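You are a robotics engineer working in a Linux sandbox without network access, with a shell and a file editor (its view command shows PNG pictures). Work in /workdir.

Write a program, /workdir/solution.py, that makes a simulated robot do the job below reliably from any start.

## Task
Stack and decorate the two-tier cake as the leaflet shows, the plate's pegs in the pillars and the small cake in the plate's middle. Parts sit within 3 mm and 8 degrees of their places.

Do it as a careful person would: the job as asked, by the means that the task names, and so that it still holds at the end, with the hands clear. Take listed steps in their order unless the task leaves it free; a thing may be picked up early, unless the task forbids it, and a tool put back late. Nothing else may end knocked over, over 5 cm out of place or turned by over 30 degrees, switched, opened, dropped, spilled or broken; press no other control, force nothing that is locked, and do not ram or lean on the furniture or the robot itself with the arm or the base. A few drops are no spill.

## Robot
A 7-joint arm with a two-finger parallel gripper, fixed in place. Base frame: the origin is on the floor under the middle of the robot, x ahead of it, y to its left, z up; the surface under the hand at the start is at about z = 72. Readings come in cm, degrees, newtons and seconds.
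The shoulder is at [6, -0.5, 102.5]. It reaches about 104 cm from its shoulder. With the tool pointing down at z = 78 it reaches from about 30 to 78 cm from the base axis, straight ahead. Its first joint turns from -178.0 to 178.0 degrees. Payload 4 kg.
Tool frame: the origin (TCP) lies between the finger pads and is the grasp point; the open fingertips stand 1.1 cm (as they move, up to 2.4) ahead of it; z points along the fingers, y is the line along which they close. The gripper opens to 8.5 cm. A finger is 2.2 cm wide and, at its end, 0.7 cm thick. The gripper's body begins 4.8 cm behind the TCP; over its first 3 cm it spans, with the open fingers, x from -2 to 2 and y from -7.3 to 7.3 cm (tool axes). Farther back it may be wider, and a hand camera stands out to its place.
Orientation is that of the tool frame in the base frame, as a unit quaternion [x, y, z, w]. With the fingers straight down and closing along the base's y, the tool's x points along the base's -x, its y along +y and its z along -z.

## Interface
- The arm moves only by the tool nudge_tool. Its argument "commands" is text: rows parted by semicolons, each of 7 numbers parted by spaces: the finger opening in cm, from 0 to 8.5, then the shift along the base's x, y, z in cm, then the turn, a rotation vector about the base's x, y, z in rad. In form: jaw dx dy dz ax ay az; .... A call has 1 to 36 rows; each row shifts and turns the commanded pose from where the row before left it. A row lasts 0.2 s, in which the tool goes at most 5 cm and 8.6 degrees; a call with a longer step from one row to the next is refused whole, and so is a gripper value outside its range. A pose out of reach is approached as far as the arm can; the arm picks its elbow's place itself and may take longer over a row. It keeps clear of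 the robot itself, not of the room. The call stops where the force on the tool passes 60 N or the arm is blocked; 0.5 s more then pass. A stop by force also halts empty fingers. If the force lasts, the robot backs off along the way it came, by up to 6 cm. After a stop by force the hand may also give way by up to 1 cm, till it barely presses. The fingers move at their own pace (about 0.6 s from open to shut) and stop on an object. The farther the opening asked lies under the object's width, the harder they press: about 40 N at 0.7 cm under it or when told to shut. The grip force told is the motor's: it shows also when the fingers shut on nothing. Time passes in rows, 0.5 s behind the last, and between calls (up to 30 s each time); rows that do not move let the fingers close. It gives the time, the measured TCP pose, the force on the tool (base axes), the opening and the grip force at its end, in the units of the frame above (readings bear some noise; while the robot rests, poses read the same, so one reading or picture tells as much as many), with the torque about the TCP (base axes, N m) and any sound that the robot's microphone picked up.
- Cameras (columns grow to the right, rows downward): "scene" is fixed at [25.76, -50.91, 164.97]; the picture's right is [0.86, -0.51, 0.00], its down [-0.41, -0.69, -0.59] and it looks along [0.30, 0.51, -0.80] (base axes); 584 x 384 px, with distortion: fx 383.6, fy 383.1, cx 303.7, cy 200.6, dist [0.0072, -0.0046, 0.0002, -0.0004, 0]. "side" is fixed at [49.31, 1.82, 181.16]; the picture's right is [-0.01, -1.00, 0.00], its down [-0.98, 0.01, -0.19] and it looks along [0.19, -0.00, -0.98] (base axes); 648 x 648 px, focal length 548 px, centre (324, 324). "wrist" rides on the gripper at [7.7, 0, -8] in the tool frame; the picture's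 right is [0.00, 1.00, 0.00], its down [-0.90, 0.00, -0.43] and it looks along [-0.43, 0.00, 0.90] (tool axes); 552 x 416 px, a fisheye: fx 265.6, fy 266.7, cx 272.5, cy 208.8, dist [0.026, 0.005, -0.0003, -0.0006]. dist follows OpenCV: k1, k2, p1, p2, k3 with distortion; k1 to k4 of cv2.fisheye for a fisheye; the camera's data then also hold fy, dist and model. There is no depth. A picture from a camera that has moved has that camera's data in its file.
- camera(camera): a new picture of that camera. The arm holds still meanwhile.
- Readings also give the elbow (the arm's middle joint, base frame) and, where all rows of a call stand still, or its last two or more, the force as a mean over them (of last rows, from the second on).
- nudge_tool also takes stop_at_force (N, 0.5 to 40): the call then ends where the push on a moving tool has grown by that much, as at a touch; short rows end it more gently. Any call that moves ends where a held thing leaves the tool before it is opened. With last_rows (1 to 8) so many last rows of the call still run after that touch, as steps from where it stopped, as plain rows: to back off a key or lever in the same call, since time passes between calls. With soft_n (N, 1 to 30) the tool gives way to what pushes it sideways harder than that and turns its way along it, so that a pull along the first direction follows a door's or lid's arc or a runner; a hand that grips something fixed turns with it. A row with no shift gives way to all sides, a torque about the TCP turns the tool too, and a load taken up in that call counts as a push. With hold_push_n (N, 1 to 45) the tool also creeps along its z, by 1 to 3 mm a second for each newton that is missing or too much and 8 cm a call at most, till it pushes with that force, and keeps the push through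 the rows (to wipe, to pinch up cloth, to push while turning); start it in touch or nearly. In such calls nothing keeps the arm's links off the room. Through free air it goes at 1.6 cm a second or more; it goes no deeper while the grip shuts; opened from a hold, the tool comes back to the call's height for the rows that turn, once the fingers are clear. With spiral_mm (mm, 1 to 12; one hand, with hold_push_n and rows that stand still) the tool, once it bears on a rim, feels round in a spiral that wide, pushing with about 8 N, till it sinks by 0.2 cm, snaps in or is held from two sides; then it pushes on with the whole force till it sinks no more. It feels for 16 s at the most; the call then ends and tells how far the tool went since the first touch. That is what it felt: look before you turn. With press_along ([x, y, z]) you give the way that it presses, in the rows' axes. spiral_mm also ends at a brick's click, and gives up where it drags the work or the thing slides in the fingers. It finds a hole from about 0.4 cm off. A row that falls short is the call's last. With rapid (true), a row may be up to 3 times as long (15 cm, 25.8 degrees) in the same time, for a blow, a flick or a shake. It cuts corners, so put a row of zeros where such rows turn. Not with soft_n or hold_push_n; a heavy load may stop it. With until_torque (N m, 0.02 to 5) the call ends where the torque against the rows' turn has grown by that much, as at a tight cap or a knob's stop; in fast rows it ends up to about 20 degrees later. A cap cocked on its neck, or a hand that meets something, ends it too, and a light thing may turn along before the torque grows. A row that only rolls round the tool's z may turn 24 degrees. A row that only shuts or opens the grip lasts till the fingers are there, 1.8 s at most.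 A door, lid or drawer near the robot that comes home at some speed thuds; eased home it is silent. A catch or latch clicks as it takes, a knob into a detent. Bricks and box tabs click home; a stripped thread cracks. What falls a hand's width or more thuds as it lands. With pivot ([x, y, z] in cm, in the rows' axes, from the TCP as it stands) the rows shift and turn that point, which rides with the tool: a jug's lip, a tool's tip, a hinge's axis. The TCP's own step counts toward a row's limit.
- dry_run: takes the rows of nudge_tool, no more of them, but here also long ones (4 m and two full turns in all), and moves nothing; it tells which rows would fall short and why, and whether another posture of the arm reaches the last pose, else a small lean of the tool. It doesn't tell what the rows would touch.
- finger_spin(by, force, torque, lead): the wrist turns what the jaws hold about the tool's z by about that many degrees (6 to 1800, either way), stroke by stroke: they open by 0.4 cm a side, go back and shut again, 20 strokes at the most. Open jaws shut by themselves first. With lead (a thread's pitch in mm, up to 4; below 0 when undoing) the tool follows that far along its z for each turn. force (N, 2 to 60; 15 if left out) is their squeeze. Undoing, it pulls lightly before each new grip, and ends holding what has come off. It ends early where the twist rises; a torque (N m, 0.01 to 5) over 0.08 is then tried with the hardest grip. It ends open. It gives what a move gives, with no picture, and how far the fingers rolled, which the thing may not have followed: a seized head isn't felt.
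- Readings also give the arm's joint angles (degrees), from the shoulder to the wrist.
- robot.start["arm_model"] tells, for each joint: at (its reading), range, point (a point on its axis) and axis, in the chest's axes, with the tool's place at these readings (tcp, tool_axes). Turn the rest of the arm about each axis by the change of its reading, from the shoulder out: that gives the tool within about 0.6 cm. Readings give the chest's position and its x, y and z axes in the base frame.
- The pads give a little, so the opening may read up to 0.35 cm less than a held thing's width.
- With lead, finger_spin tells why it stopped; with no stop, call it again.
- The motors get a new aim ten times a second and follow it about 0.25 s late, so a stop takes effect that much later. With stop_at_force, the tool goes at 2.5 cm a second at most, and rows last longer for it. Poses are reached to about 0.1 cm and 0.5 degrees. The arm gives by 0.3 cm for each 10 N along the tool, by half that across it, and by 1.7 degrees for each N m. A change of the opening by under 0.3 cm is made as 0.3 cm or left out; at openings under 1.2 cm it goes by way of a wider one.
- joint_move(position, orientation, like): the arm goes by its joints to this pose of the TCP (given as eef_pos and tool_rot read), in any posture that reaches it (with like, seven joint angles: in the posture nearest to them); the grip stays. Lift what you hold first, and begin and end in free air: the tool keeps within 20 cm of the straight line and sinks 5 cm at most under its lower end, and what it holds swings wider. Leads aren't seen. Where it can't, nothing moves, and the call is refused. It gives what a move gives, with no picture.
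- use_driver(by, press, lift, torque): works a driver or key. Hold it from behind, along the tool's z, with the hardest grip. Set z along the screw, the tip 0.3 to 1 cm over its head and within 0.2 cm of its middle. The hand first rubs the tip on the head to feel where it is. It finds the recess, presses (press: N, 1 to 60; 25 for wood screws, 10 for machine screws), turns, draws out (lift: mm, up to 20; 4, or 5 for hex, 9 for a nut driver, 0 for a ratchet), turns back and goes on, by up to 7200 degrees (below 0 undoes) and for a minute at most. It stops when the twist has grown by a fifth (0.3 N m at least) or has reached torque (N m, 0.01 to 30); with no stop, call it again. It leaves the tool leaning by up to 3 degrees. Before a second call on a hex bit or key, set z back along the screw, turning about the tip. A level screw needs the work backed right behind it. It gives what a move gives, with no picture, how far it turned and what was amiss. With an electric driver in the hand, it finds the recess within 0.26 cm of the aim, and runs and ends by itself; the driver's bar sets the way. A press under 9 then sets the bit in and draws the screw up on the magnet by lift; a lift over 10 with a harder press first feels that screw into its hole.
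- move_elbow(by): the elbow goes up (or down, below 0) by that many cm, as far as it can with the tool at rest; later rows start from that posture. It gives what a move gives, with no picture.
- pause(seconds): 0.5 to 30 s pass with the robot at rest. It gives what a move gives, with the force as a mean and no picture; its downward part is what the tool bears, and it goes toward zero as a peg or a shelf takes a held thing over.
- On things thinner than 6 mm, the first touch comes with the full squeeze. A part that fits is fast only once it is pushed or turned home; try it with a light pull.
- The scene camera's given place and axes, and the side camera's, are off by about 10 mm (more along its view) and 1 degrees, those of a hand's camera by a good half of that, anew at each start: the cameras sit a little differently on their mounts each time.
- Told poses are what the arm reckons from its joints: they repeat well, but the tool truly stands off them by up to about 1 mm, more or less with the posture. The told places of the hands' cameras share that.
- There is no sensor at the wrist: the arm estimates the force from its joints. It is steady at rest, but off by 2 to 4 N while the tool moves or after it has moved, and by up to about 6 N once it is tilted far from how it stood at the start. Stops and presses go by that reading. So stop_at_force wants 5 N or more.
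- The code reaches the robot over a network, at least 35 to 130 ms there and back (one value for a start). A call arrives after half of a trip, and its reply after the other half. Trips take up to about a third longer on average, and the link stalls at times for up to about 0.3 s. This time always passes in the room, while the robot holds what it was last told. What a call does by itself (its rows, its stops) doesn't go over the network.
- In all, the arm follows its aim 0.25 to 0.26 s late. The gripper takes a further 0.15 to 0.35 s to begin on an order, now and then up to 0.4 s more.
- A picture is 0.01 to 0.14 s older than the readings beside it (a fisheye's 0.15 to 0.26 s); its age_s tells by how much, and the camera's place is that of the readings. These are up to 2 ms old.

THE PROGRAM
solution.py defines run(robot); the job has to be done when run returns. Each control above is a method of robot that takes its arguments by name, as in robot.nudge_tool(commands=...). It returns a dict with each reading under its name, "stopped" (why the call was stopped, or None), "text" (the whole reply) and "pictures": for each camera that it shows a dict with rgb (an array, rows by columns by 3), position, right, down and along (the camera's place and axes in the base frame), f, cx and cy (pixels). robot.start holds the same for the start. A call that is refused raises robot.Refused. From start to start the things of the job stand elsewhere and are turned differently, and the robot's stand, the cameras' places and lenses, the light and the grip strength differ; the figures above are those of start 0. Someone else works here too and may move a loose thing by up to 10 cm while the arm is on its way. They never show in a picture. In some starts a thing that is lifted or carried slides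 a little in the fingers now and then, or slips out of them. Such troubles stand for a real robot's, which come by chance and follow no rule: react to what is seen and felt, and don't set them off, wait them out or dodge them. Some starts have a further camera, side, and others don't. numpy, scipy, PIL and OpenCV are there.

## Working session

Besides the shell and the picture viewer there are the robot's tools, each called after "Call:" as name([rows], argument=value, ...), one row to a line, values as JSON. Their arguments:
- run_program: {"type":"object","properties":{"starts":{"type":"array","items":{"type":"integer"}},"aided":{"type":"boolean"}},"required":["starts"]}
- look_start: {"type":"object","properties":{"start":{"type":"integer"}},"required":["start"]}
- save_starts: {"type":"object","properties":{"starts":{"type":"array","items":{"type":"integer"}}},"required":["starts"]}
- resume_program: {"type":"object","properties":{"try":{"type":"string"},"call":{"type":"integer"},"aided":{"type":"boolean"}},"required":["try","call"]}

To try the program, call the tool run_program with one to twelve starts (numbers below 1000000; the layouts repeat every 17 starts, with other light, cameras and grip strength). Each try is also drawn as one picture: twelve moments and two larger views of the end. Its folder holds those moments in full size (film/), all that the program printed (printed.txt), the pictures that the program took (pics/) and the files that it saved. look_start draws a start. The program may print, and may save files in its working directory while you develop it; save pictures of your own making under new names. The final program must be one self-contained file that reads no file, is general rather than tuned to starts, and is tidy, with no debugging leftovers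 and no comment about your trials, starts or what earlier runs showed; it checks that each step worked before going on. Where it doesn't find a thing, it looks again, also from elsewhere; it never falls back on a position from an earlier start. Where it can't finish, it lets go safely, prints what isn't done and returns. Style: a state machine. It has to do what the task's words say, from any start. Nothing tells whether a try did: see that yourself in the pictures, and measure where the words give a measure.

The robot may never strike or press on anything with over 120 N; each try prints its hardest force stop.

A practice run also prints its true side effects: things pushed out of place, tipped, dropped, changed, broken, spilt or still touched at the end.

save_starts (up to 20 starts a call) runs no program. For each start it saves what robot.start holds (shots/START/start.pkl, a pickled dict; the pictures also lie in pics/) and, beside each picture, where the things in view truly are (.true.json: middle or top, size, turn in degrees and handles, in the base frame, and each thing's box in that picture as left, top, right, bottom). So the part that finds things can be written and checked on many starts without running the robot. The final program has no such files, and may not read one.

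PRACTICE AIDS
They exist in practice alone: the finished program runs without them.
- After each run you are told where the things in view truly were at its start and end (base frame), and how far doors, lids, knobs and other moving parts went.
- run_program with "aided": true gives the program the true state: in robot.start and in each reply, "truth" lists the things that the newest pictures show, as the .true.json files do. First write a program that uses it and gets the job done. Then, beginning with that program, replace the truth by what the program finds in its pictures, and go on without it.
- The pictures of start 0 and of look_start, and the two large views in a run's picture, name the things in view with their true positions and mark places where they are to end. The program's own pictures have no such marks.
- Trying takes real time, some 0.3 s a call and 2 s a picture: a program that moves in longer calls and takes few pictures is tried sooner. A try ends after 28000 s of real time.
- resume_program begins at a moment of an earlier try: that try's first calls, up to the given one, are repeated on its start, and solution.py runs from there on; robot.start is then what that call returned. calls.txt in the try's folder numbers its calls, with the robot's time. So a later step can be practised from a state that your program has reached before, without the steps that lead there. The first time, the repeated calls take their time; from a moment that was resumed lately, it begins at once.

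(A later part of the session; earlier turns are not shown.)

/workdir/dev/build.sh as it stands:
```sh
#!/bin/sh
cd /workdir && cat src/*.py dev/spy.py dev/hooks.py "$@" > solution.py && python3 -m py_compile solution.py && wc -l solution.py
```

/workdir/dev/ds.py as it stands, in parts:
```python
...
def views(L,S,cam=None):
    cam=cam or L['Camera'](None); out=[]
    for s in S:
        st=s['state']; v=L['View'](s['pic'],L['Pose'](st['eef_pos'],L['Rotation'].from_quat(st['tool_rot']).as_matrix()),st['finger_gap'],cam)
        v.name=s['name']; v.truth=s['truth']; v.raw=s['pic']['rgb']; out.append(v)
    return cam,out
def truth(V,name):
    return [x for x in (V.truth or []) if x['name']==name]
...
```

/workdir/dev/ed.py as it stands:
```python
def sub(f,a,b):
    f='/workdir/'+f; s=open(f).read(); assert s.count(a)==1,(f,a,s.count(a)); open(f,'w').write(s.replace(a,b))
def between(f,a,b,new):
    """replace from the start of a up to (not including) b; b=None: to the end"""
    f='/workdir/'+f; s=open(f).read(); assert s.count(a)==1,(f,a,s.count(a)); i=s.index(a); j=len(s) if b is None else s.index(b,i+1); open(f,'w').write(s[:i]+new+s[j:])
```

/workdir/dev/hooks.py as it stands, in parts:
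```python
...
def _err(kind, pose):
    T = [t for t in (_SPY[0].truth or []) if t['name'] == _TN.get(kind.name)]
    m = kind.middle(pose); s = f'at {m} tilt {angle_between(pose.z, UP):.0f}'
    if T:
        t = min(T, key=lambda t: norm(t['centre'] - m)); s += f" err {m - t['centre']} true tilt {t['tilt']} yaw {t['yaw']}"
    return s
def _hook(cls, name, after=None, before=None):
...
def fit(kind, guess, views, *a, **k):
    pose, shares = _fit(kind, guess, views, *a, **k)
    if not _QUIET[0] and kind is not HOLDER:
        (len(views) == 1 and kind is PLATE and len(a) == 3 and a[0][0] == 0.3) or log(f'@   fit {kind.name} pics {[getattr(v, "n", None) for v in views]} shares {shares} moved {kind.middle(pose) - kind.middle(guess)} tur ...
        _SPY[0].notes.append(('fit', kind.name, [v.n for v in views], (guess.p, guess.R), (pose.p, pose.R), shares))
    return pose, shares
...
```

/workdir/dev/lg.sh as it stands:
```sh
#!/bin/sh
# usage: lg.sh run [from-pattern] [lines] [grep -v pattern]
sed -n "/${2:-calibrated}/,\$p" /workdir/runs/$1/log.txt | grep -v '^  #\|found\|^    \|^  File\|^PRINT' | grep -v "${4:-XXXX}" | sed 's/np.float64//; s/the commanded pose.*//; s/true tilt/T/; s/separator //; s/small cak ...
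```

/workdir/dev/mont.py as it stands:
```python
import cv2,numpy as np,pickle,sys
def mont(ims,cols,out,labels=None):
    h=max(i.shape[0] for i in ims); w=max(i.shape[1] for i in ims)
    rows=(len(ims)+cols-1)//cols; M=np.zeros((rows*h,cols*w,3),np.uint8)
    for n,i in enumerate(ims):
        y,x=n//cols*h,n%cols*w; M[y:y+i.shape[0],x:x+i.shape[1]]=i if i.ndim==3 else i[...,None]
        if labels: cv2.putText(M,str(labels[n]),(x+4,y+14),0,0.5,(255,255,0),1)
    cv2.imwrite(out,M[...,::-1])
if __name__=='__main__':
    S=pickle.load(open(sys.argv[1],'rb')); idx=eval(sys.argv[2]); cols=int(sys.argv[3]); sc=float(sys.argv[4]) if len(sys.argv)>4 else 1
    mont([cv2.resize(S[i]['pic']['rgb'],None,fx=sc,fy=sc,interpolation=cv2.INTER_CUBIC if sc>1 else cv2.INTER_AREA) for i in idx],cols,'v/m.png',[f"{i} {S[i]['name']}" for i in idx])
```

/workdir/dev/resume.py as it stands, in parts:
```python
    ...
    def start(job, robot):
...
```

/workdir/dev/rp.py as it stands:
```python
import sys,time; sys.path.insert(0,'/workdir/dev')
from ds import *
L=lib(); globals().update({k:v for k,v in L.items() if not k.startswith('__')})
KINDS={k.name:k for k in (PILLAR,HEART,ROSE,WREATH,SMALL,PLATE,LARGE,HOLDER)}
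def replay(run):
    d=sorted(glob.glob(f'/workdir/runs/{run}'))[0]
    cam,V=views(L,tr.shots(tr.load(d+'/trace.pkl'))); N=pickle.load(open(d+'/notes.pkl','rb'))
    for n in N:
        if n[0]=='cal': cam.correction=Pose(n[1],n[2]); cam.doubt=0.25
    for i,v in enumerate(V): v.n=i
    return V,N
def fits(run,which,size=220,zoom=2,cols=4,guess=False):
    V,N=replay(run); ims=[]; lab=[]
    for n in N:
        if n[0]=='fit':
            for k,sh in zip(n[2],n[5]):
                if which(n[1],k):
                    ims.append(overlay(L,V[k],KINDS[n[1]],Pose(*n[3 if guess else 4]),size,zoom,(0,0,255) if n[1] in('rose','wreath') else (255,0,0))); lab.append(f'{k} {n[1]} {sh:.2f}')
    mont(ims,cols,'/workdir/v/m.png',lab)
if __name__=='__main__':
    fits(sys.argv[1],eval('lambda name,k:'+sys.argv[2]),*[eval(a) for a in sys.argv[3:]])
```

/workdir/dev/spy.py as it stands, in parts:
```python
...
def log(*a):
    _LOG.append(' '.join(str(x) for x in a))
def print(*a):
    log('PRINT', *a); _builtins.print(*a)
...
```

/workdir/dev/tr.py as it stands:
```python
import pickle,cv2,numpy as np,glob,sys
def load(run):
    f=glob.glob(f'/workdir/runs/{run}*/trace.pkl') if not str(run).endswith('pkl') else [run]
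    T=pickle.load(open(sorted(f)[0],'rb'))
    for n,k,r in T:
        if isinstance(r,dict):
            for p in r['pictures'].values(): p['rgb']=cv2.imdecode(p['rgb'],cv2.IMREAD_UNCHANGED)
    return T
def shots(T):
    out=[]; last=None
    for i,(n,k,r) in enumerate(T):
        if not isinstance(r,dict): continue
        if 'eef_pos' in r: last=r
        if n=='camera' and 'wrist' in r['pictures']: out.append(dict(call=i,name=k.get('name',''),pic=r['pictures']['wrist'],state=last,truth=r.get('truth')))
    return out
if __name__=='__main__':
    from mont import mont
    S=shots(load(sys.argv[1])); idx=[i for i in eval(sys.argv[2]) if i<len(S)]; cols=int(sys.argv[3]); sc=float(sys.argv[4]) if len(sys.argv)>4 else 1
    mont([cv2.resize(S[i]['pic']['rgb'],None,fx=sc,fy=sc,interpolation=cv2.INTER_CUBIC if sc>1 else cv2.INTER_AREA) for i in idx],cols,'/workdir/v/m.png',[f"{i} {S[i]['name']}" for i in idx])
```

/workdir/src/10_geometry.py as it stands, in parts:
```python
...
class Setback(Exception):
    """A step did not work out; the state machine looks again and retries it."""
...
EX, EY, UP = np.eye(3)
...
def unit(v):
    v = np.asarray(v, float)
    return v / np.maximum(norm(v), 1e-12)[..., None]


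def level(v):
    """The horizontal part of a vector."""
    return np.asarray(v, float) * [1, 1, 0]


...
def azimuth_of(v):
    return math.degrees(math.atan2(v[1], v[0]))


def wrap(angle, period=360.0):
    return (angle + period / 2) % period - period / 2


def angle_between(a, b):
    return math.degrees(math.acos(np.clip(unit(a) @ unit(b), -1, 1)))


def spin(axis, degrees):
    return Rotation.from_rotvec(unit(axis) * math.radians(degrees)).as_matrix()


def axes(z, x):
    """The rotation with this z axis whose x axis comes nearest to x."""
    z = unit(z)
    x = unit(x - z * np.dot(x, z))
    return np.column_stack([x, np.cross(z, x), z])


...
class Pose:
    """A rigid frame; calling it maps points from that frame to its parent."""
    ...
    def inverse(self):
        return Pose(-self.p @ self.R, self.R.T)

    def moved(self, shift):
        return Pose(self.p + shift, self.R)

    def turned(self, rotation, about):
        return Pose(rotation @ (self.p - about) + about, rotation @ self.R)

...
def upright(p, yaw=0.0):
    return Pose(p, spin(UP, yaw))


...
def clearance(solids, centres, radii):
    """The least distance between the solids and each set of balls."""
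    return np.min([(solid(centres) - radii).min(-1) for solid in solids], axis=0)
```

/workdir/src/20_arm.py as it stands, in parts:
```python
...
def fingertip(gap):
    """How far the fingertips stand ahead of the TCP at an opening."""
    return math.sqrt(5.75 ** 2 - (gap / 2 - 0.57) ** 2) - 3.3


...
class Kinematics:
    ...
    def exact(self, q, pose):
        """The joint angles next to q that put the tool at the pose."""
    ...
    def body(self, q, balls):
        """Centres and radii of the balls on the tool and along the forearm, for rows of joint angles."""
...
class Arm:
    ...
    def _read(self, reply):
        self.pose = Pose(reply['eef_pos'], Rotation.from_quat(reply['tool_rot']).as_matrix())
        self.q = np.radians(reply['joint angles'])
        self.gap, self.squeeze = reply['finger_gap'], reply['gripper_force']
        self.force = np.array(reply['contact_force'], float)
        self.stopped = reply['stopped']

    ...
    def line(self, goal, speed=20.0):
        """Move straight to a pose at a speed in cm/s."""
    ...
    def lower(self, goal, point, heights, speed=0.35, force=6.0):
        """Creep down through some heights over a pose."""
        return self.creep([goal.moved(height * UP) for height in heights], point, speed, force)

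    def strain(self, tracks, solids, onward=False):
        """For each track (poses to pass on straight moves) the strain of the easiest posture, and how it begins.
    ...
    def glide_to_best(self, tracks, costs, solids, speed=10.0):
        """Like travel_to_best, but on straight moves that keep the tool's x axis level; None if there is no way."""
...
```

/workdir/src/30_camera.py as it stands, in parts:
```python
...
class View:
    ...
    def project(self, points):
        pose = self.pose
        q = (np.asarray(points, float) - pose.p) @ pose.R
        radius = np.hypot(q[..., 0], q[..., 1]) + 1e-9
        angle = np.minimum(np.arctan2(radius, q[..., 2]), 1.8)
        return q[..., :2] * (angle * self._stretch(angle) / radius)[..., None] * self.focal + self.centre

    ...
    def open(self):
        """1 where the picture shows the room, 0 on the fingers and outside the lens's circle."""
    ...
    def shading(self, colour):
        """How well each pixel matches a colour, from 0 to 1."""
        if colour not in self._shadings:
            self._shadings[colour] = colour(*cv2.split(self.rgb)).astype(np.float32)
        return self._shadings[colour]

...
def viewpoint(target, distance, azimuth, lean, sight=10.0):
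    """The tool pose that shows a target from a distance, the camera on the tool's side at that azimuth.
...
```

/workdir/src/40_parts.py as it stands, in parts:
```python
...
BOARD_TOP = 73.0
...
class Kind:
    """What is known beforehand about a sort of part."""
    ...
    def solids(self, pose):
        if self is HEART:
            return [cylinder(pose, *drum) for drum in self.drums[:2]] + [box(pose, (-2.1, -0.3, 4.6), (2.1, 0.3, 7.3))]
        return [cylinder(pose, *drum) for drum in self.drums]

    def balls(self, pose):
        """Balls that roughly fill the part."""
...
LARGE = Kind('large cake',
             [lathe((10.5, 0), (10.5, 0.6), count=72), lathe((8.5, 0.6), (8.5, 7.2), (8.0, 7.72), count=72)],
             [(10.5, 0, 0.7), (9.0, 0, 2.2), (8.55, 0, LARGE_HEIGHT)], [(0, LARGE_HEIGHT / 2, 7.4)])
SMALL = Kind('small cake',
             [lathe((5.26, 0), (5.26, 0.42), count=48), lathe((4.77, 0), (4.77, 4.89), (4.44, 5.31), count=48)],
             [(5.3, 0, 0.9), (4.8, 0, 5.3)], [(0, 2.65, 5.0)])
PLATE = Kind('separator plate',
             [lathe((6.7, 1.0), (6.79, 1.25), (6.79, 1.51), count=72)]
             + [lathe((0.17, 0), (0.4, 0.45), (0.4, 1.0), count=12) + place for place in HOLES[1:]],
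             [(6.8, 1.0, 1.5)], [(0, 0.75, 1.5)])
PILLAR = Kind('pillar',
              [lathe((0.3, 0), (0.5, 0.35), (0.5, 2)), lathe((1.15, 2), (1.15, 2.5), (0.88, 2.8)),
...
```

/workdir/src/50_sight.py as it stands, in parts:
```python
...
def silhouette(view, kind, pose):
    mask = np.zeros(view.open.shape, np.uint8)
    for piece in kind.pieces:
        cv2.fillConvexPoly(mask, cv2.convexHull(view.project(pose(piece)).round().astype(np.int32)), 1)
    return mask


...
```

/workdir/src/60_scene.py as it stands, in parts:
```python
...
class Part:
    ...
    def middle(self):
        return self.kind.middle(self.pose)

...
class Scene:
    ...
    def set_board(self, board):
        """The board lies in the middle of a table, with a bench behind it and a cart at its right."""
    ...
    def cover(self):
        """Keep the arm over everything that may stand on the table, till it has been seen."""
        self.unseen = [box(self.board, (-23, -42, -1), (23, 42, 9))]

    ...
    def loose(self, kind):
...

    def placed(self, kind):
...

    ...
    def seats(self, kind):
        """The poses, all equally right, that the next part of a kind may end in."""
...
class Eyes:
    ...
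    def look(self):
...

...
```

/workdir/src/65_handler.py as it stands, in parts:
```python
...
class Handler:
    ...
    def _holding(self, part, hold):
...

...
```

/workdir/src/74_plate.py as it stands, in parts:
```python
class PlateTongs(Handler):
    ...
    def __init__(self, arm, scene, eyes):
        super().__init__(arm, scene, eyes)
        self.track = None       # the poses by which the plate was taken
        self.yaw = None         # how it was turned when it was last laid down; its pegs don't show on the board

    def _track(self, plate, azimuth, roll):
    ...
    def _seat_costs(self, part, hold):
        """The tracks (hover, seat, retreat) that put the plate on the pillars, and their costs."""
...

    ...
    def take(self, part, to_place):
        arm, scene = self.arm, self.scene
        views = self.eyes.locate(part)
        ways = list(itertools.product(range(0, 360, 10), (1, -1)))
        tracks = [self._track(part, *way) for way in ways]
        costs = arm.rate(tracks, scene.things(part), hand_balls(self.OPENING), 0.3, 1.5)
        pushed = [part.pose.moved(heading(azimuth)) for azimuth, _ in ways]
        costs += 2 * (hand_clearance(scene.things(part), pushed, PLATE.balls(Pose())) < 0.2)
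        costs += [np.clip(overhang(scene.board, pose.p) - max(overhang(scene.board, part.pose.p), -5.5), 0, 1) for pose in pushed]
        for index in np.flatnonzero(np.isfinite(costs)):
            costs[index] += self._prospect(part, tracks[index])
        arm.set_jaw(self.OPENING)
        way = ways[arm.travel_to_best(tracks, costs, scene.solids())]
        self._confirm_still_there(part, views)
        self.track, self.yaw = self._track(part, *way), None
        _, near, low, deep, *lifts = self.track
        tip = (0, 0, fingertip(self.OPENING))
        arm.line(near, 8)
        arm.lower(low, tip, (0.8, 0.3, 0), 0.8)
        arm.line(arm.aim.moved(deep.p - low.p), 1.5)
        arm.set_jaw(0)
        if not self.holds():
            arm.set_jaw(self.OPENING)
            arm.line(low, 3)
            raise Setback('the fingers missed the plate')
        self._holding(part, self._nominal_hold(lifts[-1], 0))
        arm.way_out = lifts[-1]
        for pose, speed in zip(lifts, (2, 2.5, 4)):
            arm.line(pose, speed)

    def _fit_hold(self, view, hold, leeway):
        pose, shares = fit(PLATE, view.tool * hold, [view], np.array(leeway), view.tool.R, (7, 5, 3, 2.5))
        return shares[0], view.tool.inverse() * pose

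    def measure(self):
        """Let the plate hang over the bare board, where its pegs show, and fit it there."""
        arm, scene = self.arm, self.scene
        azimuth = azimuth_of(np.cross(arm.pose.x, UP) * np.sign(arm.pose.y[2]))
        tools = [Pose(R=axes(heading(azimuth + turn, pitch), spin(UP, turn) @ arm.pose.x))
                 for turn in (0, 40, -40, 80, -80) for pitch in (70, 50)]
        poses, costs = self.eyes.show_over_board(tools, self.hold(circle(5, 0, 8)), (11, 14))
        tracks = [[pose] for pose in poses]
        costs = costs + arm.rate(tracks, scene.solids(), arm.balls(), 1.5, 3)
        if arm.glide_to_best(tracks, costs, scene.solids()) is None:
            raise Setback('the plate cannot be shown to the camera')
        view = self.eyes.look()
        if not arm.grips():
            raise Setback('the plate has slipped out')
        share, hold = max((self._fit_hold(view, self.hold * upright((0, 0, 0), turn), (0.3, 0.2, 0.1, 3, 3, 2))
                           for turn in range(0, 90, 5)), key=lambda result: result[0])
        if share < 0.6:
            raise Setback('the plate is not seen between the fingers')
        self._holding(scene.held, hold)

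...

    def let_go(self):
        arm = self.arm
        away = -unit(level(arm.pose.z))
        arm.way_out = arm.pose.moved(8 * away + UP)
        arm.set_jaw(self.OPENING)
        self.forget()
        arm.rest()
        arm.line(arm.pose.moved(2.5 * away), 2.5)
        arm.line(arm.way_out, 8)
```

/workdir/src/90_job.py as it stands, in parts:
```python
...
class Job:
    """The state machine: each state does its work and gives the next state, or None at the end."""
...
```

View /workdir/v/m.png

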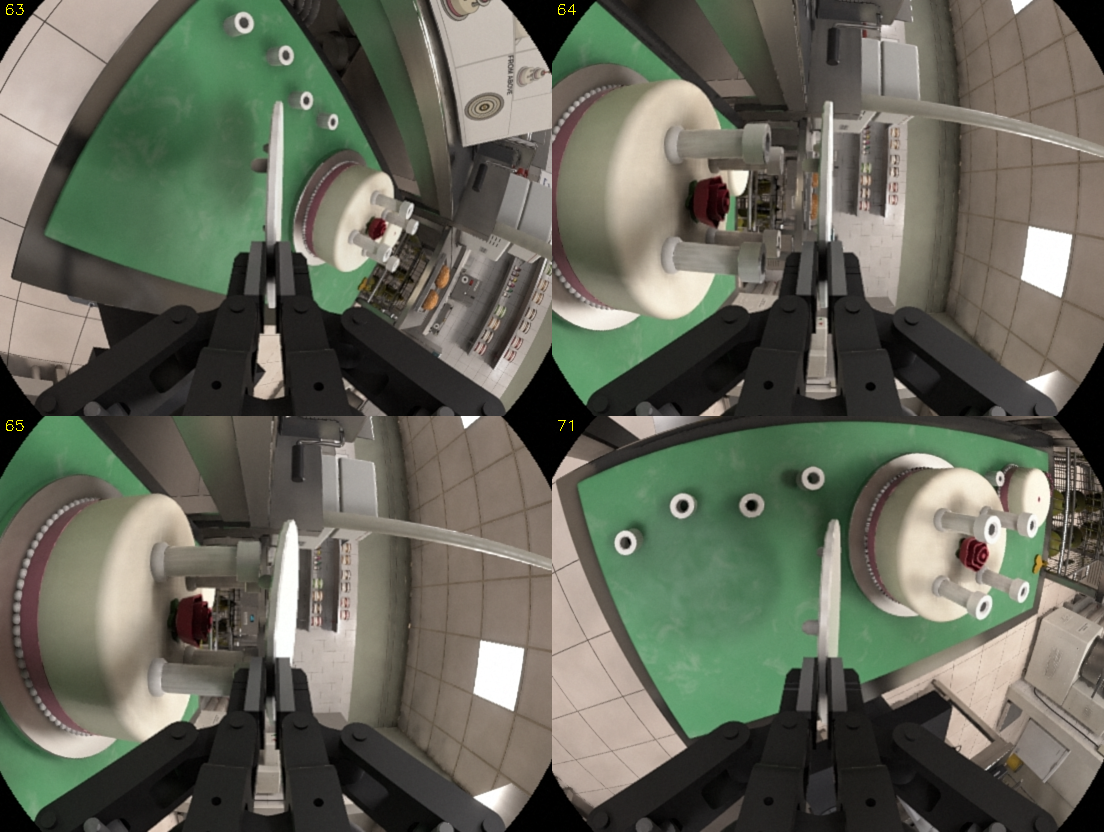

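```bash
cd /workdir && cat dev/ds.py | head -60; grep -l "== measure separator" runs/*/log.txt | tr '\n' ' '
```

```text
import sys,glob,pickle,os; sys.path.insert(0,'/workdir/dev')
import numpy as np, cv2
import tr
from mont import mont
np.set_printoptions(precision=2, suppress=True, linewidth=200)
RUNS=sorted(glob.glob('/workdir/runs/02[45]_start*'),key=lambda r:int(r.split('start')[1])%17)
def lib(extra=()):
    import types; m=types.ModuleType('sol'); sys.modules['sol']=m; ns=m.__dict__
    for f in sorted(glob.glob('/workdir/src/*.py')): exec(compile(open(f).read(),f,'exec'),ns)
    return ns
def data(i):
    f=f'/workdir/dev/cache{i}.pkl'
    if not os.path.exists(f): pickle.dump(tr.shots(tr.load(RUNS[i]+'/trace.pkl')),open(f,'wb'))
    return pickle.load(open(f,'rb'))
def views(L,S,cam=None):
    cam=cam or L['Camera'](None); out=[]
    for s in S:
        st=s['state']; v=L['View'](s['pic'],L['Pose'](st['eef_pos'],L['Rotation'].from_quat(st['tool_rot']).as_matrix()),st['finger_gap'],cam)
        v.name=s['name']; v.truth=s['truth']; v.raw=s['pic']['rgb']; out.append(v)
    return cam,out
def truth(V,name):
    return [x for x in (V.truth or []) if x['name']==name]
def calviews(L,i):
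    cam,V=views(L,data(i)); x=pickle.load(open('/workdir/dev/cal2.pkl','rb'))[i]
    cam.correction=L['Pose'](x[:3],L['Rotation'].from_rotvec(x[3:6]).as_matrix()); cam.doubt=0.25
    return cam,V
def nearest_truth(v,name):
    t=truth(v,name); a=v.tool(np.array([7.7,0,-8])); d=v.tool.R@np.array([-np.sin(.244),0,np.cos(.244)])
    return min(t,key=lambda x:np.linalg.norm(np.cross(x['centre']-a,d))) if t else None
def gridded(im,step,every=1.0):
    im=np.ascontiguousarray(np.clip(im,0,255).astype(np.uint8)); h,w=im.shape[:2]
    for k in np.arange(-20,21):
        for ax,n in((0,h),(1,w)):
            p=int(round((n-1)/2+k*every/step))
            if 0<=p<n:
                if ax==0: im[p,::4]=(255,0,0) if k==0 else (0,0,255)
                else: im[::4,p]=(255,0,0) if k==0 else (0,0,255)
    return im
KN={'cake pillar':'PILLAR','heart topper':'HEART','sugar rose':'ROSE','sugar wreath':'WREATH','small iced cake':'SMALL','separator plate':'PLATE','large iced cake':'LARGE'}
def truepose(L,t):
    R=L['spin']([0,0,1],t['yaw'])@L['spin']([1,0,0],t['tilt'])
    if t['name']=='heart topper' and t['tilt']>45: R=L['spin']([0,0,1],t['yaw'])@L['spin']([1,0,0],t['tilt'])
    return L['Pose'](np.array(t['centre'])-R[:,2]*t['size'][2]/2,R)
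def overlay(L,v,kind,pose,size=200,zoom=2,col=(255,0,0),base=None):
    u=v.project(kind.middle(pose)); M=np.array([[zoom,0,size*zoom/2-zoom*u[0]],[0,zoom,size*zoom/2-zoom*u[1]]])
    im=cv2.warpAffine(np.clip(v.rgb,0,255).astype(np.uint8),M,(int(size*zoom),int(size*zoom)),flags=cv2.INTER_CUBIC)
    for p in v.project(pose(L['outline'](v,kind.pieces,pose)[0]))@M[:,:2].T+M[:,2]: cv2.circle(im,tuple(int(round(x*16)) for x in p),14,col,-1,cv2.LINE_AA,4)
    return im
runs/029_start4/log.txt runs/030_start14/log.txt runs/032_start1/log.txt runs/032_start4/log.txt runs/034_start0/log.txt runs/034_start1/log.txt runs/034_start2/log.txt runs/034_start3/log.txt runs/034_start5/log.txt runs/034_start6/log.txt runs/035_start0/log.txt runs/035_start7/log.txt runs/035_start8/log.txt runs/035_start9/log.txt 
```

```bash
cd /workdir && cat > dev/mk_plate.py <<'E'
import sys,re; sys.path.insert(0,'/workdir/dev')
from rp import *
out=[]
for f in sorted(glob.glob('/workdir/runs/*/log.txt')):
    txt=open(f).read()
    if '== measure separator' not in txt: continue
    run=f.split('/')[-2]; S=tr.shots(tr.load(f[:-7]+'trace.pkl')); N=pickle.load(open(f[:-7]+'notes.pkl','rb'))
    cal=[n for n in N if n[0]=='cal']
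    if not cal: continue
    for m in re.finditer(r'== measure separator.*pic (\d+)',txt):
        n=int(m.group(1)); z=re.findall(r'hold separator plate \[.*?\] z \[(.*?)\]',txt[:m.start()])[-1]; roll=np.sign(float(z.split()[1]))
        out.append(dict(run=run,n=n,shots=S[n:n+3],cal=cal[0][1:],roll=roll))
pickle.dump(out,open('/workdir/dev/plates.pkl','wb')); print(len(out))
E
python3 dev/mk_plate.py; cat > dev/t_plate.py <<'E'
import sys; sys.path.insert(0,'/workdir/dev')
from rp import *
D=pickle.load(open('/workdir/dev/plates.pkl','rb'))
def case(d):
    cam,V=views(L,d['shots']); cam.correction=Pose(*d['cal']); cam.doubt=0.25
    r=d['roll']; hold=Pose((0,-1.25*r,8.49),axes((0,r,0),EX)); v=V[0]; t=truth(v,'separator plate')[0]
    return V,hold,t
def true_turn(v,hold,t):
    T=np.arange(0,360,0.5); return T[np.argmin([abs(wrap(azimuth_of((v.tool*hold*upright((0,0,0),a)).x)-t['yaw'])) for a in T])]
if __name__=='__main__':
    ims=[];lab=[]
    for d in D:
        V,hold,t=case(d); v=V[0]
        u=v.project(PLATE.middle(v.tool*hold)); 
        im=np.clip(v.rgb,0,255).astype(np.uint8)[90:260,240:310]
        ims.append(cv2.resize(im,None,fx=2.2,fy=2.2,interpolation=cv2.INTER_CUBIC)); lab.append(f"{d['run'][1:3]}s{d['run'][9:]} {true_turn(v,hold,t)%90:.0f}")
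    mont(ims,9,'/workdir/v/m.png',lab)
E
python3 dev/t_plate.py
```

```text
19
```

View /workdir/v/m.png

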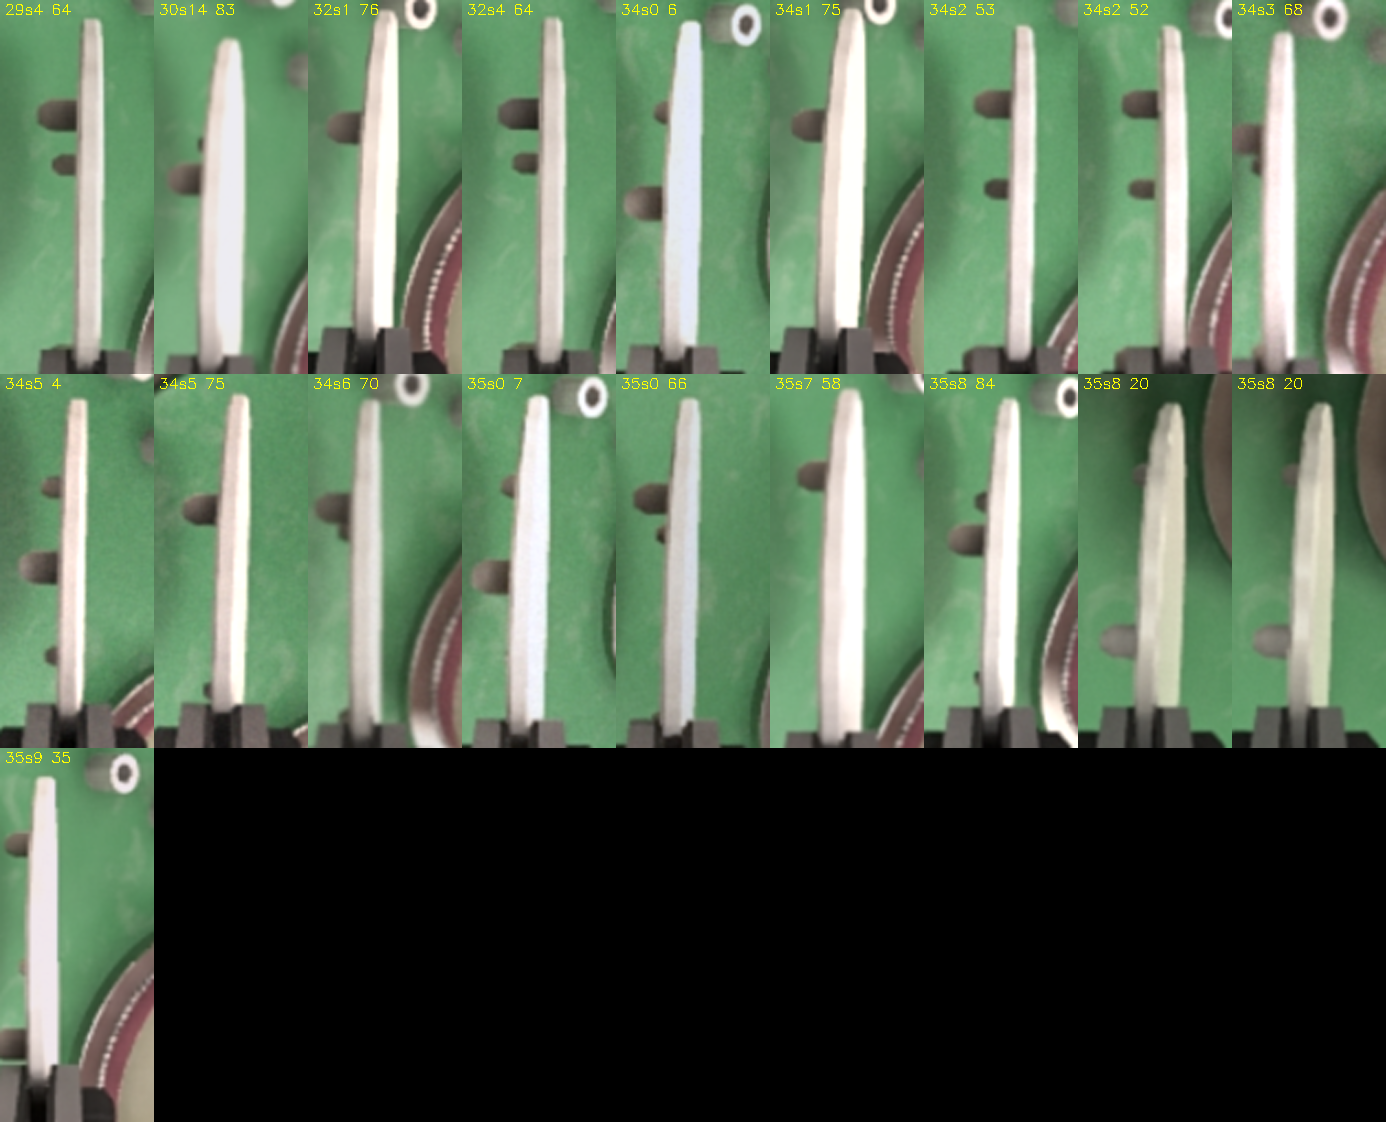

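```bash
cd /workdir && grep -h -A3 "creep left" runs/03*/log.txt | grep -h "fit separator plate pics \[[0-9]*\] " | cut -c1-170 | head -20; cat > dev/t_plate2.py <<'E'
import sys; sys.path.insert(0,'/workdir/dev')
from t_plate import *
DISC=replace(PLATE,pieces=PLATE.pieces[:1])
def fit_disc(view,hold,tilts=(0,5,-5,10,-10)):
    res=[]
    for tilt in tilts:
        guess=hold.turned(spin(EX,tilt),np.array([0,0,2.0]))
        pose,sh=fit(DISC,view.tool*guess,[view],np.array((0.3,0.2,0.1,3,0.001,3)),view.tool.R,(7,5,3,2.5)); res.append((sh[0],pose))
    return max(res,key=lambda r:r[0])
def peg_turn(view,pose):
    free=(1-cv2.dilate(silhouette(view,DISC,pose),np.ones((3,3),np.uint8)))*view.open
    ev=free*(1-2*view.shading(is_green))
    return np.array([(silhouette(view,PLATE,pose*upright((0,0,0),t))*ev).sum() for t in range(90)])
for d in D:
    V,hold,t=case(d); v=V[0]
    sh,pose=fit_disc(v,hold); sc=peg_turn(v,pose); b=sc.argmax()
    far=np.abs(wrap(np.arange(90)-b,90))>8
    p2,s2=fit(PLATE,pose*upright((0,0,0),b),[v],np.array((0.3,0.2,0.1,3,3,2)),v.tool.R,(4,3,2.5))
    e=lambda p:wrap(true_turn(v,v.tool.inverse()*p,t),90)
    print(d['run'],f'share {sh:.2f} best {b} score {sc[b]:.0f} second {sc[far].max():.0f} err {e(pose*upright((0,0,0),b)):.1f} refined {e(p2):.1f} {s2[0]:.2f}',PLATE.middle(p2)-t['centre'],(v.tool.inverse()*p2).z)
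E
python3 dev/t_plate2.py
```

```text
@   fit separator plate pics [62] shares [0.76] moved [-0.05 -0.   -0.07] turn 0.6 at [52.05 -7.64 86.58] tilt 1 err [0.05 0.06 0.08] true tilt 0 yaw 90.0
@   fit separator plate pics [60] shares [0.85] moved [ 0.06  0.01 -0.08] turn 0.8 at [51.54 -5.31 86.58] tilt 1 err [ 0.14 -0.01  0.08] true tilt 1 yaw 178.0
@   fit separator plate pics [58] shares [0.57] moved [-0.   -0.01  0.05] turn 0.3 at [64.97  2.17 86.78] tilt 0 err [ 0.07 -0.03  0.28] true tilt 1 yaw 95.0
@   fit separator plate pics [62] shares [0.74] moved [0.03 0.   0.14] turn 1.7 at [72.44 -3.53 86.72] tilt 2 err [ 0.04  0.17 -0.08] true tilt 3 yaw -156.0
@   fit separator plate pics [68] shares [0.82] moved [ 0.07  0.02 -0.07] turn 0.7 at [51.63 -5.17 86.58] tilt 0 err [0.03 0.03 0.08] true tilt 0 yaw 180.0
@   fit separator plate pics [77] shares [0.76] moved [-0.01 -0.07  0.18] turn 1.7 at [45.42  1.34 86.94] tilt 2 err [ 0.02 -0.06  0.34] true tilt 1 yaw 90.0
@   fit separator plate pics [80] shares [0.64] moved [ 0.01  0.   -0.09] turn 0.5 at [45.42  1.37 86.62] tilt 1 err [ 0.12 -0.03  0.12] true tilt 1 yaw 91.0
@   fit separator plate pics [90] shares [0.85] moved [ 0.01 -0.01 -0.03] turn 0.3 at [52.53 -7.64 86.55] tilt 0 err [0.13 0.06 0.05] true tilt 0 yaw -91.0
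@   fit separator plate pics [68] shares [0.84] moved [-0.08 -0.06  0.11] turn 1.6 at [59.27 -5.96 86.72] tilt 2 err [-0.03  0.04  0.02] true tilt 3 yaw 174.0
@   fit separator plate pics [79] shares [0.8] moved [ 0.03  0.01 -0.01] turn 0.2 at [ 46.66 -14.24  86.58] tilt 0 err [0.06 0.06 0.08] true tilt 0 yaw 180.0
@   fit separator plate pics [71] shares [0.6] moved [-0.03 -0.06  0.1 ] turn 1.5 at [72.58 -3.48 86.66] tilt 2 err [-0.02  0.12  0.06] true tilt 2 yaw 175.0
@   fit separator plate pics [75] shares [0.86] moved [ 0.02  0.02 -0.03] turn 0.4 at [59.95  1.25 86.59] tilt 0 err [-0.05  0.05  0.09] true tilt 0 yaw -90.0
@   fit separator plate pics [65] shares [0.13] moved [0.03 0.01 0.03] turn 1.0 at [52.   -3.83 86.48] tilt 1 err [ 0.2   0.17 -1.12] true tilt 11 yaw -74.0
029_start4 share 0.99 best 64 score 194 second -59 err -0.5 refined 0.5 0.91 [ 0.14 -0.13 -0.04] [ 0.    1.   -0.02]
030_start14 share 1.00 best 84 score 151 second -85 err -1.5 refined 0.0 0.93 [ 0.02 -0.02  0.03] [-0.    1.   -0.05]
032_start1 share 1.00 best 77 score 159 second -51 err -1.0 refined 0.0 0.94 [ 0.1  -0.01  0.01] [-0.    1.   -0.05]
032_start4 share 1.00 best 64 score 214 second -50 err -0.5 refined 0.0 0.93 [ 0.14 -0.03 -0.01] [ 0.    1.   -0.02]
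034_start0 share 1.00 best 6 score 227 second -76 err -0.5 refined -0.5 0.93 [0.05 0.13 0.08] [ 0.    1.   -0.05]
034_start1 share 0.98 best 76 score 152 second -44 err 0.0 refined 0.5 0.94 [0.01 0.06 0.08] [-0.    1.   -0.06]
034_start2 share 0.99 best 54 score 113 second -25 err -1.0 refined -1.0 0.87 [ 0.11 -0.07  0.01] [ 0.    1.   -0.04]
034_start2 share 0.93 best 52 score 150 second 57 err -2.0 refined -1.5 0.82 [ 0.14 -0.28  0.02] [ 0.03  1.   -0.03]
034_start3 share 1.00 best 71 score 198 second -21 err -2.0 refined -1.0 0.94 [ 0.11 -0.07  0.03] [-0.    1.    0.01]
034_start5 share 1.00 best 5 score 231 second -47 err 0.0 refined -0.5 0.87 [ 0.06 -0.03 -0.08] [-0.    1.   -0.02]
034_start5 share 0.99 best 77 score 162 second -58 err -1.0 refined -0.5 0.96 [-0.01  0.09  0.13] [-0.    1.   -0.05]
034_start6 share 1.00 best 72 score 177 second -58 err -3.0 refined -2.5 0.89 [ 0.08 -0.02  0.08] [ 0.  1. -0.]
035_start0 share 1.00 best 6 score 240 second -78 err 1.0 refined 1.0 0.95 [0.01 0.12 0.16] [-0.    1.   -0.06]
035_start0 share 0.99 best 66 score 144 second -40 err 1.0 refined 0.5 0.93 [0.03 0.07 0.12] [-0.    1.   -0.04]
035_start7 share 1.00 best 57 score 113 second 38 err -0.5 refined 0.0 0.97 [ 0.06 -0.06  0.05] [-0.    1.   -0.07]
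035_start8 share 1.00 best 85 score 176 second -87 err -0.5 refined 0.0 0.88 [0.02 0.09 0.07] [-0.    1.   -0.05]
035_start8 share 1.00 best 23 score 180 second -18 err 0.5 refined 0.5 0.99 [0.17 0.08 0.19] [ 0.    1.   -0.09]
035_start8 share 1.00 best 23 score 183 second -2 err 0.5 refined 0.5 1.00 [0.09 0.08 0.15] [ 0.    1.   -0.07]
035_start9 share 1.00 best 36 score 185 second 44 err -1.0 refined 0.5 0.96 [ 0.15 -0.07 -0.01] [-0.  1.  0.]
```

```bash
cd /workdir && cat >> dev/t_plate2.py <<'E'
    h=v.tool.inverse()*p2
    for w in V[1:]:
        if w.gap<0.7 and abs(w.tool.y[2])>0.9:
            res=[]
            for tilt in (0,6,-6,12,-12):
                guess=h.turned(spin(EX,tilt),np.array([0,0,2.0]))
                pose,sh=fit(DISC,w.tool*guess,[w],np.array((0.3,0.1,0.02,3,0.001,2)),w.tool.R,(9,6,4,2.5)); res.append((sh[0]-abs(tilt)/200,pose))
            sh,pose=max(res,key=lambda r:r[0]); tt=truth(w,'separator plate')[0]
            print('        ',f'{sh:.2f}',(w.tool.inverse()*pose)(UP)-h(UP),'err',PLATE.middle(pose)-tt['centre'],f"{angle_between(pose.z,UP):.1f} {tt['tilt']} z {pose.p[2]:.2f}")
E
python3 dev/t_plate2.py | cut -c1-110 | sed 's/share.*//'
```

```text
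029_start4 
         0.67 [ 0.   -0.01  0.  ] err [ 0.11 -0.12  0.25] 0.4 1 z 88.80
         0.71 [ 0.04 -0.01  0.  ] err [ 0.17 -0.1   0.25] 0.7 1 z 87.60
030_start14 
         1.00 [ 0.   -0.01  0.01] err [ 0.04 -0.    0.05] 1.5 1 z 88.70
         0.97 [-0.02 -0.09  0.01] err [0.06 0.06 0.07] 0.6 0 z 85.82
032_start1 
         0.83 [-0.   -0.59 -0.02] err [ 0.11  0.07 -0.26] 5.0 3 z 88.19
         0.97 [ 0.1  -0.11  0.01] err [ 0.14 -0.01  0.08] 0.6 1 z 85.83
032_start4 
         0.65 [-0.04 -0.03  0.  ] err [ 0.1  -0.05  0.29] 0.7 1 z 88.84
         0.76 [ 0. -0. -0.] err [ 0.09 -0.05  0.3 ] 0.4 1 z 86.05
034_start0 
         0.99 [ 0.01 -0.03  0.01] err [0.03 0.23 0.04] 4.4 5 z 89.09
         0.92 [ 0.04 -0.07  0.01] err [0.03 0.18 0.07] 3.3 3 z 86.12
034_start1 
         0.94 [ 0.04 -0.06  0.01] err [0.08 0.03 0.12] 1.2 1 z 88.77
         0.96 [ 0.05 -0.12  0.01] err [0.05 0.01 0.09] 0.3 0 z 85.84
034_start2 
         0.68 [-0.09  0.    0.  ] err [-0.08 -0.04  0.24] 0.8 1 z 88.99
         0.79 [-0.08 -0.02  0.01] err [-0.03 -0.07  0.19] 0.2 1 z 86.04
034_start2 
         0.97 [-0.03  0.13 -0.  ] err [ 0.01 -0.08  0.43] 2.0 1 z 89.18
         0.96 [-0.05  0.16 -0.  ] err [ 0.05 -0.12  0.61] 3.4 1 z 86.36
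034_start3 
         0.98 [ 0.01 -0.03  0.  ] err [ 0.09 -0.01  0.04] 0.9 1 z 88.69
         1.00 [ 0.02 -0.03  0.  ] err [0.13 0.08 0.08] 0.1 0 z 85.83
034_start5 
034_start5 
         0.98 [-0.07  0.    0.  ] err [0.04 0.14 0.09] 3.5 4 z 89.24
         0.97 [-0.12 -0.01  0.01] err [-0.06  0.07  0.19] 3.2 3 z 86.14
034_start6 
         0.81 [ 0.01 -0.04  0.  ] err [ 0.06 -0.02  0.08] 0.9 1 z 88.73
         0.95 [ 0.01 -0.03  0.  ] err [0.04 0.05 0.07] 0.3 0 z 85.82
035_start0 
035_start0 
         0.99 [0.   0.   0.01] err [0.03 0.16 0.1 ] 3.0 3 z 89.05
         0.81 [-0.03 -0.06  0.01] err [-0.04  0.1   0.15] 2.5 2 z 86.00
035_start7 
         0.95 [ 0.01 -0.13  0.01] err [-0.01  0.06  0.07] 1.0 1 z 88.62
         1.00 [-0.   -0.16  0.01] err [-0.04  0.03  0.09] 0.3 0 z 85.84
035_start8 
         0.98 [-0.03 -0.04  0.01] err [-0.02  0.13 -0.03] 3.8 4 z 89.13
         0.87 [-0.29  0.89 -0.04] err [-0.08  0.11  0.11] 8.7 11 z 86.97
035_start8 
035_start8 
035_start9 
```

```bash
cd /workdir && python3 - <<'E'
import sys; sys.path.insert(0,'dev')
from ed import *
sub('src/40_parts.py',"PILLAR = Kind('pillar',","DISC = replace(PLATE, pieces=PLATE.pieces[:1])\nPILLAR = Kind('pillar',")
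between('src/74_plate.py',"    def _fit_hold(self, view, hold, leeway):","    def measure(self):",'''    def _fit_disc(self, view, tilts):
        """The pose of the held plate, by its disc alone, which may have tipped between the pads; None if not seen."""
        guesses = [view.tool * self.hold.turned(spin(EX, tilt), fingertip(self.THICKNESS) * UP) for tilt in tilts]
        fits = [fit(DISC, guess, [view], np.array([0.3, 0.15, 0.05, 3, 0.001, 3]), view.tool.R, (9, 6, 4, 2.5))
                for guess in guesses]
        merits = [shares[0] - abs(tilt) / 200 for (_, shares), tilt in zip(fits, tilts)]
        return fits[np.argmax(merits)][0] if max(merits) > 0.45 else None

    @staticmethod
    def _fit_pegs(view, disc):
        """The plate turned so that its pegs cover what shows beside the disc against the board; None if in doubt."""
        beside = (1 - cv2.dilate(silhouette(view, DISC, disc), np.ones((3, 3), np.uint8))) * view.open
        evidence = beside * (1 - 2 * view.shading(is_green))
        turns = np.arange(90)
        poses = [disc * upright((0, 0, 0), turn) for turn in turns]
        scores = np.array([(silhouette(view, PLATE, pose) * evidence).sum() for pose in poses])
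        best = scores.argmax()
        if scores[best] < max(scores[np.abs(wrap(turns - best, 90)) > 8].max(), 0) + 50:
            return None
        return fit(PLATE, poses[best], [view], np.array([0.3, 0.2, 0.1, 3, 3, 2]), view.tool.R, (4, 3, 2.5))[0]

''')
between('src/74_plate.py',"        share, hold = max((self._fit_hold(","    def let_go(self):",'''        disc = self._fit_disc(view, (0, 5, -5, 10, -10))
        pose = disc and self._fit_pegs(view, disc)
        if pose is None:
            raise Setback('the plate and its pegs are not seen between the fingers')
        self._holding(scene.held, view.tool.inverse() * pose)

    def put(self):
        arm, scene, eyes, part = self.arm, self.scene, self.eyes, self.scene.held
        index = arm.glide_to_best(*self._seat_costs(part, self.hold), scene.solids())
        if index is None:
            return False
        disc = self._fit_disc(eyes.look(), (0,))
        if disc is None or abs((arm.pose.inverse() * disc)(UP)[0] - self.hold(UP)[0]) > 0.22:
            raise Setback('the plate has slid in the fingers')
        seat = scene.seats(PLATE)[index]
        tool = seat * self.hold.inverse()
        arm.way_out = tool.moved(3 * UP)
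        arm.line(tool.moved(2.2 * UP), 3)
        left = arm.lower(tool, self.hold.p, (1.7, 1.2, 0.6, 0.05))
        disc = self._fit_disc(eyes.look(), (0, 6, -6, 12, -12))
        if left > 0.3 or disc is None or disc.p[2] > seat.p[2] + 0.75:
            raise Setback('the pegs do not go into the pillars')
        part.pose, part.placed, self.resting = seat, True, True
        return True

    def park(self):
        """Lay the plate back where it was taken from the board."""
        arm, part = self.arm, self.scene.held
        back = self.track[:len(self.WAY_IN) - 2:-1]
        if arm.glide_to_best([back], [0.0], self.scene.solids()) is None:
            raise Setback('the plate cannot be laid down')
        hanging = arm.pose * self.hold
        self.yaw = azimuth_of(hanging.x)
        for pose, speed in zip(back[1:], (4, 2.5, 2)):
            arm.line(pose, speed)
        part.pose, self.resting = upright(level(hanging.p) + BOARD_TOP * UP, self.yaw), True

''')
sub('src/74_plate.py','''        self.track, self.yaw = self._track(part, *way), None
        _, near, low, deep, *lifts = self.track
''','''        _, near, low, deep, *lifts = track = self._track(part, *way)
        self.yaw = None
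        if self.track is None or part.pose.p[2] < BOARD_TOP + 3:
            self.track = track
''')
sub('src/74_plate.py',"# the poses by which the plate was taken","# the poses by which the plate was taken from the board")
sub('dev/hooks.py',"(len(views) == 1 and kind is PLATE and len(a) == 3 and a[0][0] == 0.3) or log(","kind is DISC or log(")
open('dev/hooks.py','a').write('''_hook(PlateTongs, '_fit_disc', after=lambda s, r, v, t: log('@   disc', v.n, r and _err(PLATE, r), r and (v.tool.inverse() * r)(UP) - s.hold(UP)))
''')
E
cat > dev/st.py <<'E'
import sys; sys.path.insert(0,'/workdir/dev')
from rp import *
class R_: 
    class Refused(Exception): pass
def state(run,call):
    """a Job with the last noted scene before a call and the arm as it stood then"""
    d=f'/workdir/runs/{run}'; T=pickle.load(open(d+'/trace.pkl','rb')); N=pickle.load(open(d+'/notes.pkl','rb'))
    r=R_(); r.start=T[0][2]; job=Job(r); s=job.scene
    n=[n for n in N if n[0]=='state' and n[1]<=call][-1]
    s.set_board(Pose(*n[2])); s.unseen=[]; s.parts=[Part(KINDS[k],Pose(p,Rm),pl) for k,p,Rm,pl in n[3]]; s.large=s.placed(LARGE)[0]
    job.arm._read([t[2] for t in T[:call+1] if isinstance(t[2],dict) and 'eef_pos' in t[2]][-1]); job.arm.aim=job.arm.pose
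    return job
E
python3 - <<'E'
import sys; sys.path.insert(0,'/workdir/dev')
from st import *
job=state('035_start9',427); s=job.scene; arm=job.arm; s.cover()
print(arm.pose.p,arm.pose.z,np.degrees(arm.q).round(), np.degrees(arm.kinematics.limits).round().tolist())
goal=viewpoint(s.board((6+2.5,30,0)),30,15,12,12); so=s.solids()
st,rough=arm.strain([[goal]],so); last=arm.kinematics.exact(rough[0],goal); print(st,np.degrees(last).round())
for rise,pull in ((4,0),(8,0),(13,0),(19,0),(13,8),(26,8)):
    h=max(arm.pose.p[2],goal.p[2])+rise
    over=[arm.kinematics.exact(q,p.moved(UP*(h-p.p[2])-pull*unit(level(p.p)))) for q,p in((arm.q,arm.pose),(last,goal))]
    way=[arm.q,*over,last]; q=np.vstack([np.linspace(a,b,8) for a,b in zip(way,way[1:])])
    c,r=arm.kinematics.body(q,arm.balls()); print(rise,pull,np.degrees(over[0]).round(),clearance(so,c,r).round(1))
job=state('035_start0',700); s=job.scene; p=s.loose(SMALL)[0]; print(s.board.p,p.middle,s.furniture[-1](p.middle[None]))
E
sh dev/lg.sh 035_start0 "== check separator" 14 dots; grep -c . runs/035_start0/log.txt
```

```text
[41.01 32.55 76.7 ] [ 0.55 -0.64 -0.53] [ 72.  66.   1.  81.  48.  77. -62.] [[-175.0, 175.0], [-126.0, 126.0], [-175.0, 175.0], [2.0, 145.0], [-175.0, 175.0], [-117.0, 117.0], [-175.0, 175.0]]
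[0.05] [ 26.  38.   0.  74.   3.  56. -12.]
4 0 [ 71.  45.   0.  80.  47.  93. -46.] [-5.3 -4.8 -1.8  1.2  4.2  7.2 10.2 13.  13.  10.9  9.3  8.4  8.4  9.1 10.6 13.  13.  12.4 11.8 11.2 10.7 10.1  9.5  9. ]
8 0 [ 71.  42.   0.  78.  47.  96. -42.] [-5.3 -4.2 -0.6  3.   6.6 10.1 13.6 17.  17.  14.9 13.3 12.5 12.4 13.1 14.6 15.4 15.4 14.9 14.6 13.5 12.3 11.2 10.1  9. ]
13 0 [ 71.  39.   0.  74.  48. 101. -37.] [-5.3 -3.5  0.8  5.1  9.5 13.8 18.  22.  22.  20.  18.4 17.6 17.5 18.2 19.6 17.6 17.6 16.4 15.5 14.7 14.2 12.6 10.8  9. ]
19 0 [ 71.  36.   0.  67.  50. 107. -30.] [-5.3 -2.7  2.5  7.7 13.  18.2 23.2 28.  28.  26.  24.6 23.8 23.6 24.3 22.4 20.1 20.1 19.  17.1 15.5 14.3 13.7 11.6  9. ]
13 8 [ 75.  31.  -1.  89.  45. 100. -45.] [-5.3 -3.1  1.5  5.9 10.2 14.4 18.3 22.1 22.1 19.9 18.3 17.4 17.4 18.1 19.6 22.  22.  20.2 18.5 16.7 14.8 12.9 10.9  9. ]
26 8 [ 75.  25.  -1.  73.  50. 115. -29.] [-5.3 -1.3  5.3 11.8 18.1 24.2 29.8 34.6 34.6 33.  31.6 30.8 30.7 31.3 31.6 29.5 29.5 26.4 23.8 20.9 18.  15.9 12.7  9. ]
[64.37 -2.88 73.  ] [ 58.41 -39.8   75.63] [7.09]
== check plate [72.57 -3.46 86.46] call 524 pic 72
fit plate pics [72, 73] shares [0.82 0.84] moved [0.02 -0.09 -0.02] turn 0.9 at [72.59 -3.54 86.43] tilt 1 err [-0.01 0.06 0.03] T 0 yaw 175.0
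== choose at 534
SETBACK the small cannot be pushed to a holder
== recover plate [72.59 -3.54 86.46] call 535 pic 74
== survey plate [72.59 -3.54 86.46] call 536 pic 74
fit large cake pics [77, 74, 78] shares [0.88 0.5 0.3] moved [-0.02 -0.01 0.02] turn 0.1 at [72.55 -3.51 76.87] tilt 0 err [-0.05 0.09 0.07] T 0 yaw -4.0
== choose at 559
SETBACK the small cannot be pushed to a holder
== recover plate [72.59 -3.54 86.46] call 560 pic 80
== survey plate [72.59 -3.54 86.46] call 561 pic 80
fit large cake pics [83, 84, 80, 85] shares [0.99 0.32 0.48 0.25] moved [0.02 0.02 -0.03] turn 0.1 at [72.59 -3.48 76.82] tilt 0 err [-0.01 0.12 0.02] T 0 yaw -4.0
== choose at 584
SETBACK the small cannot be pushed to a holder
893
```

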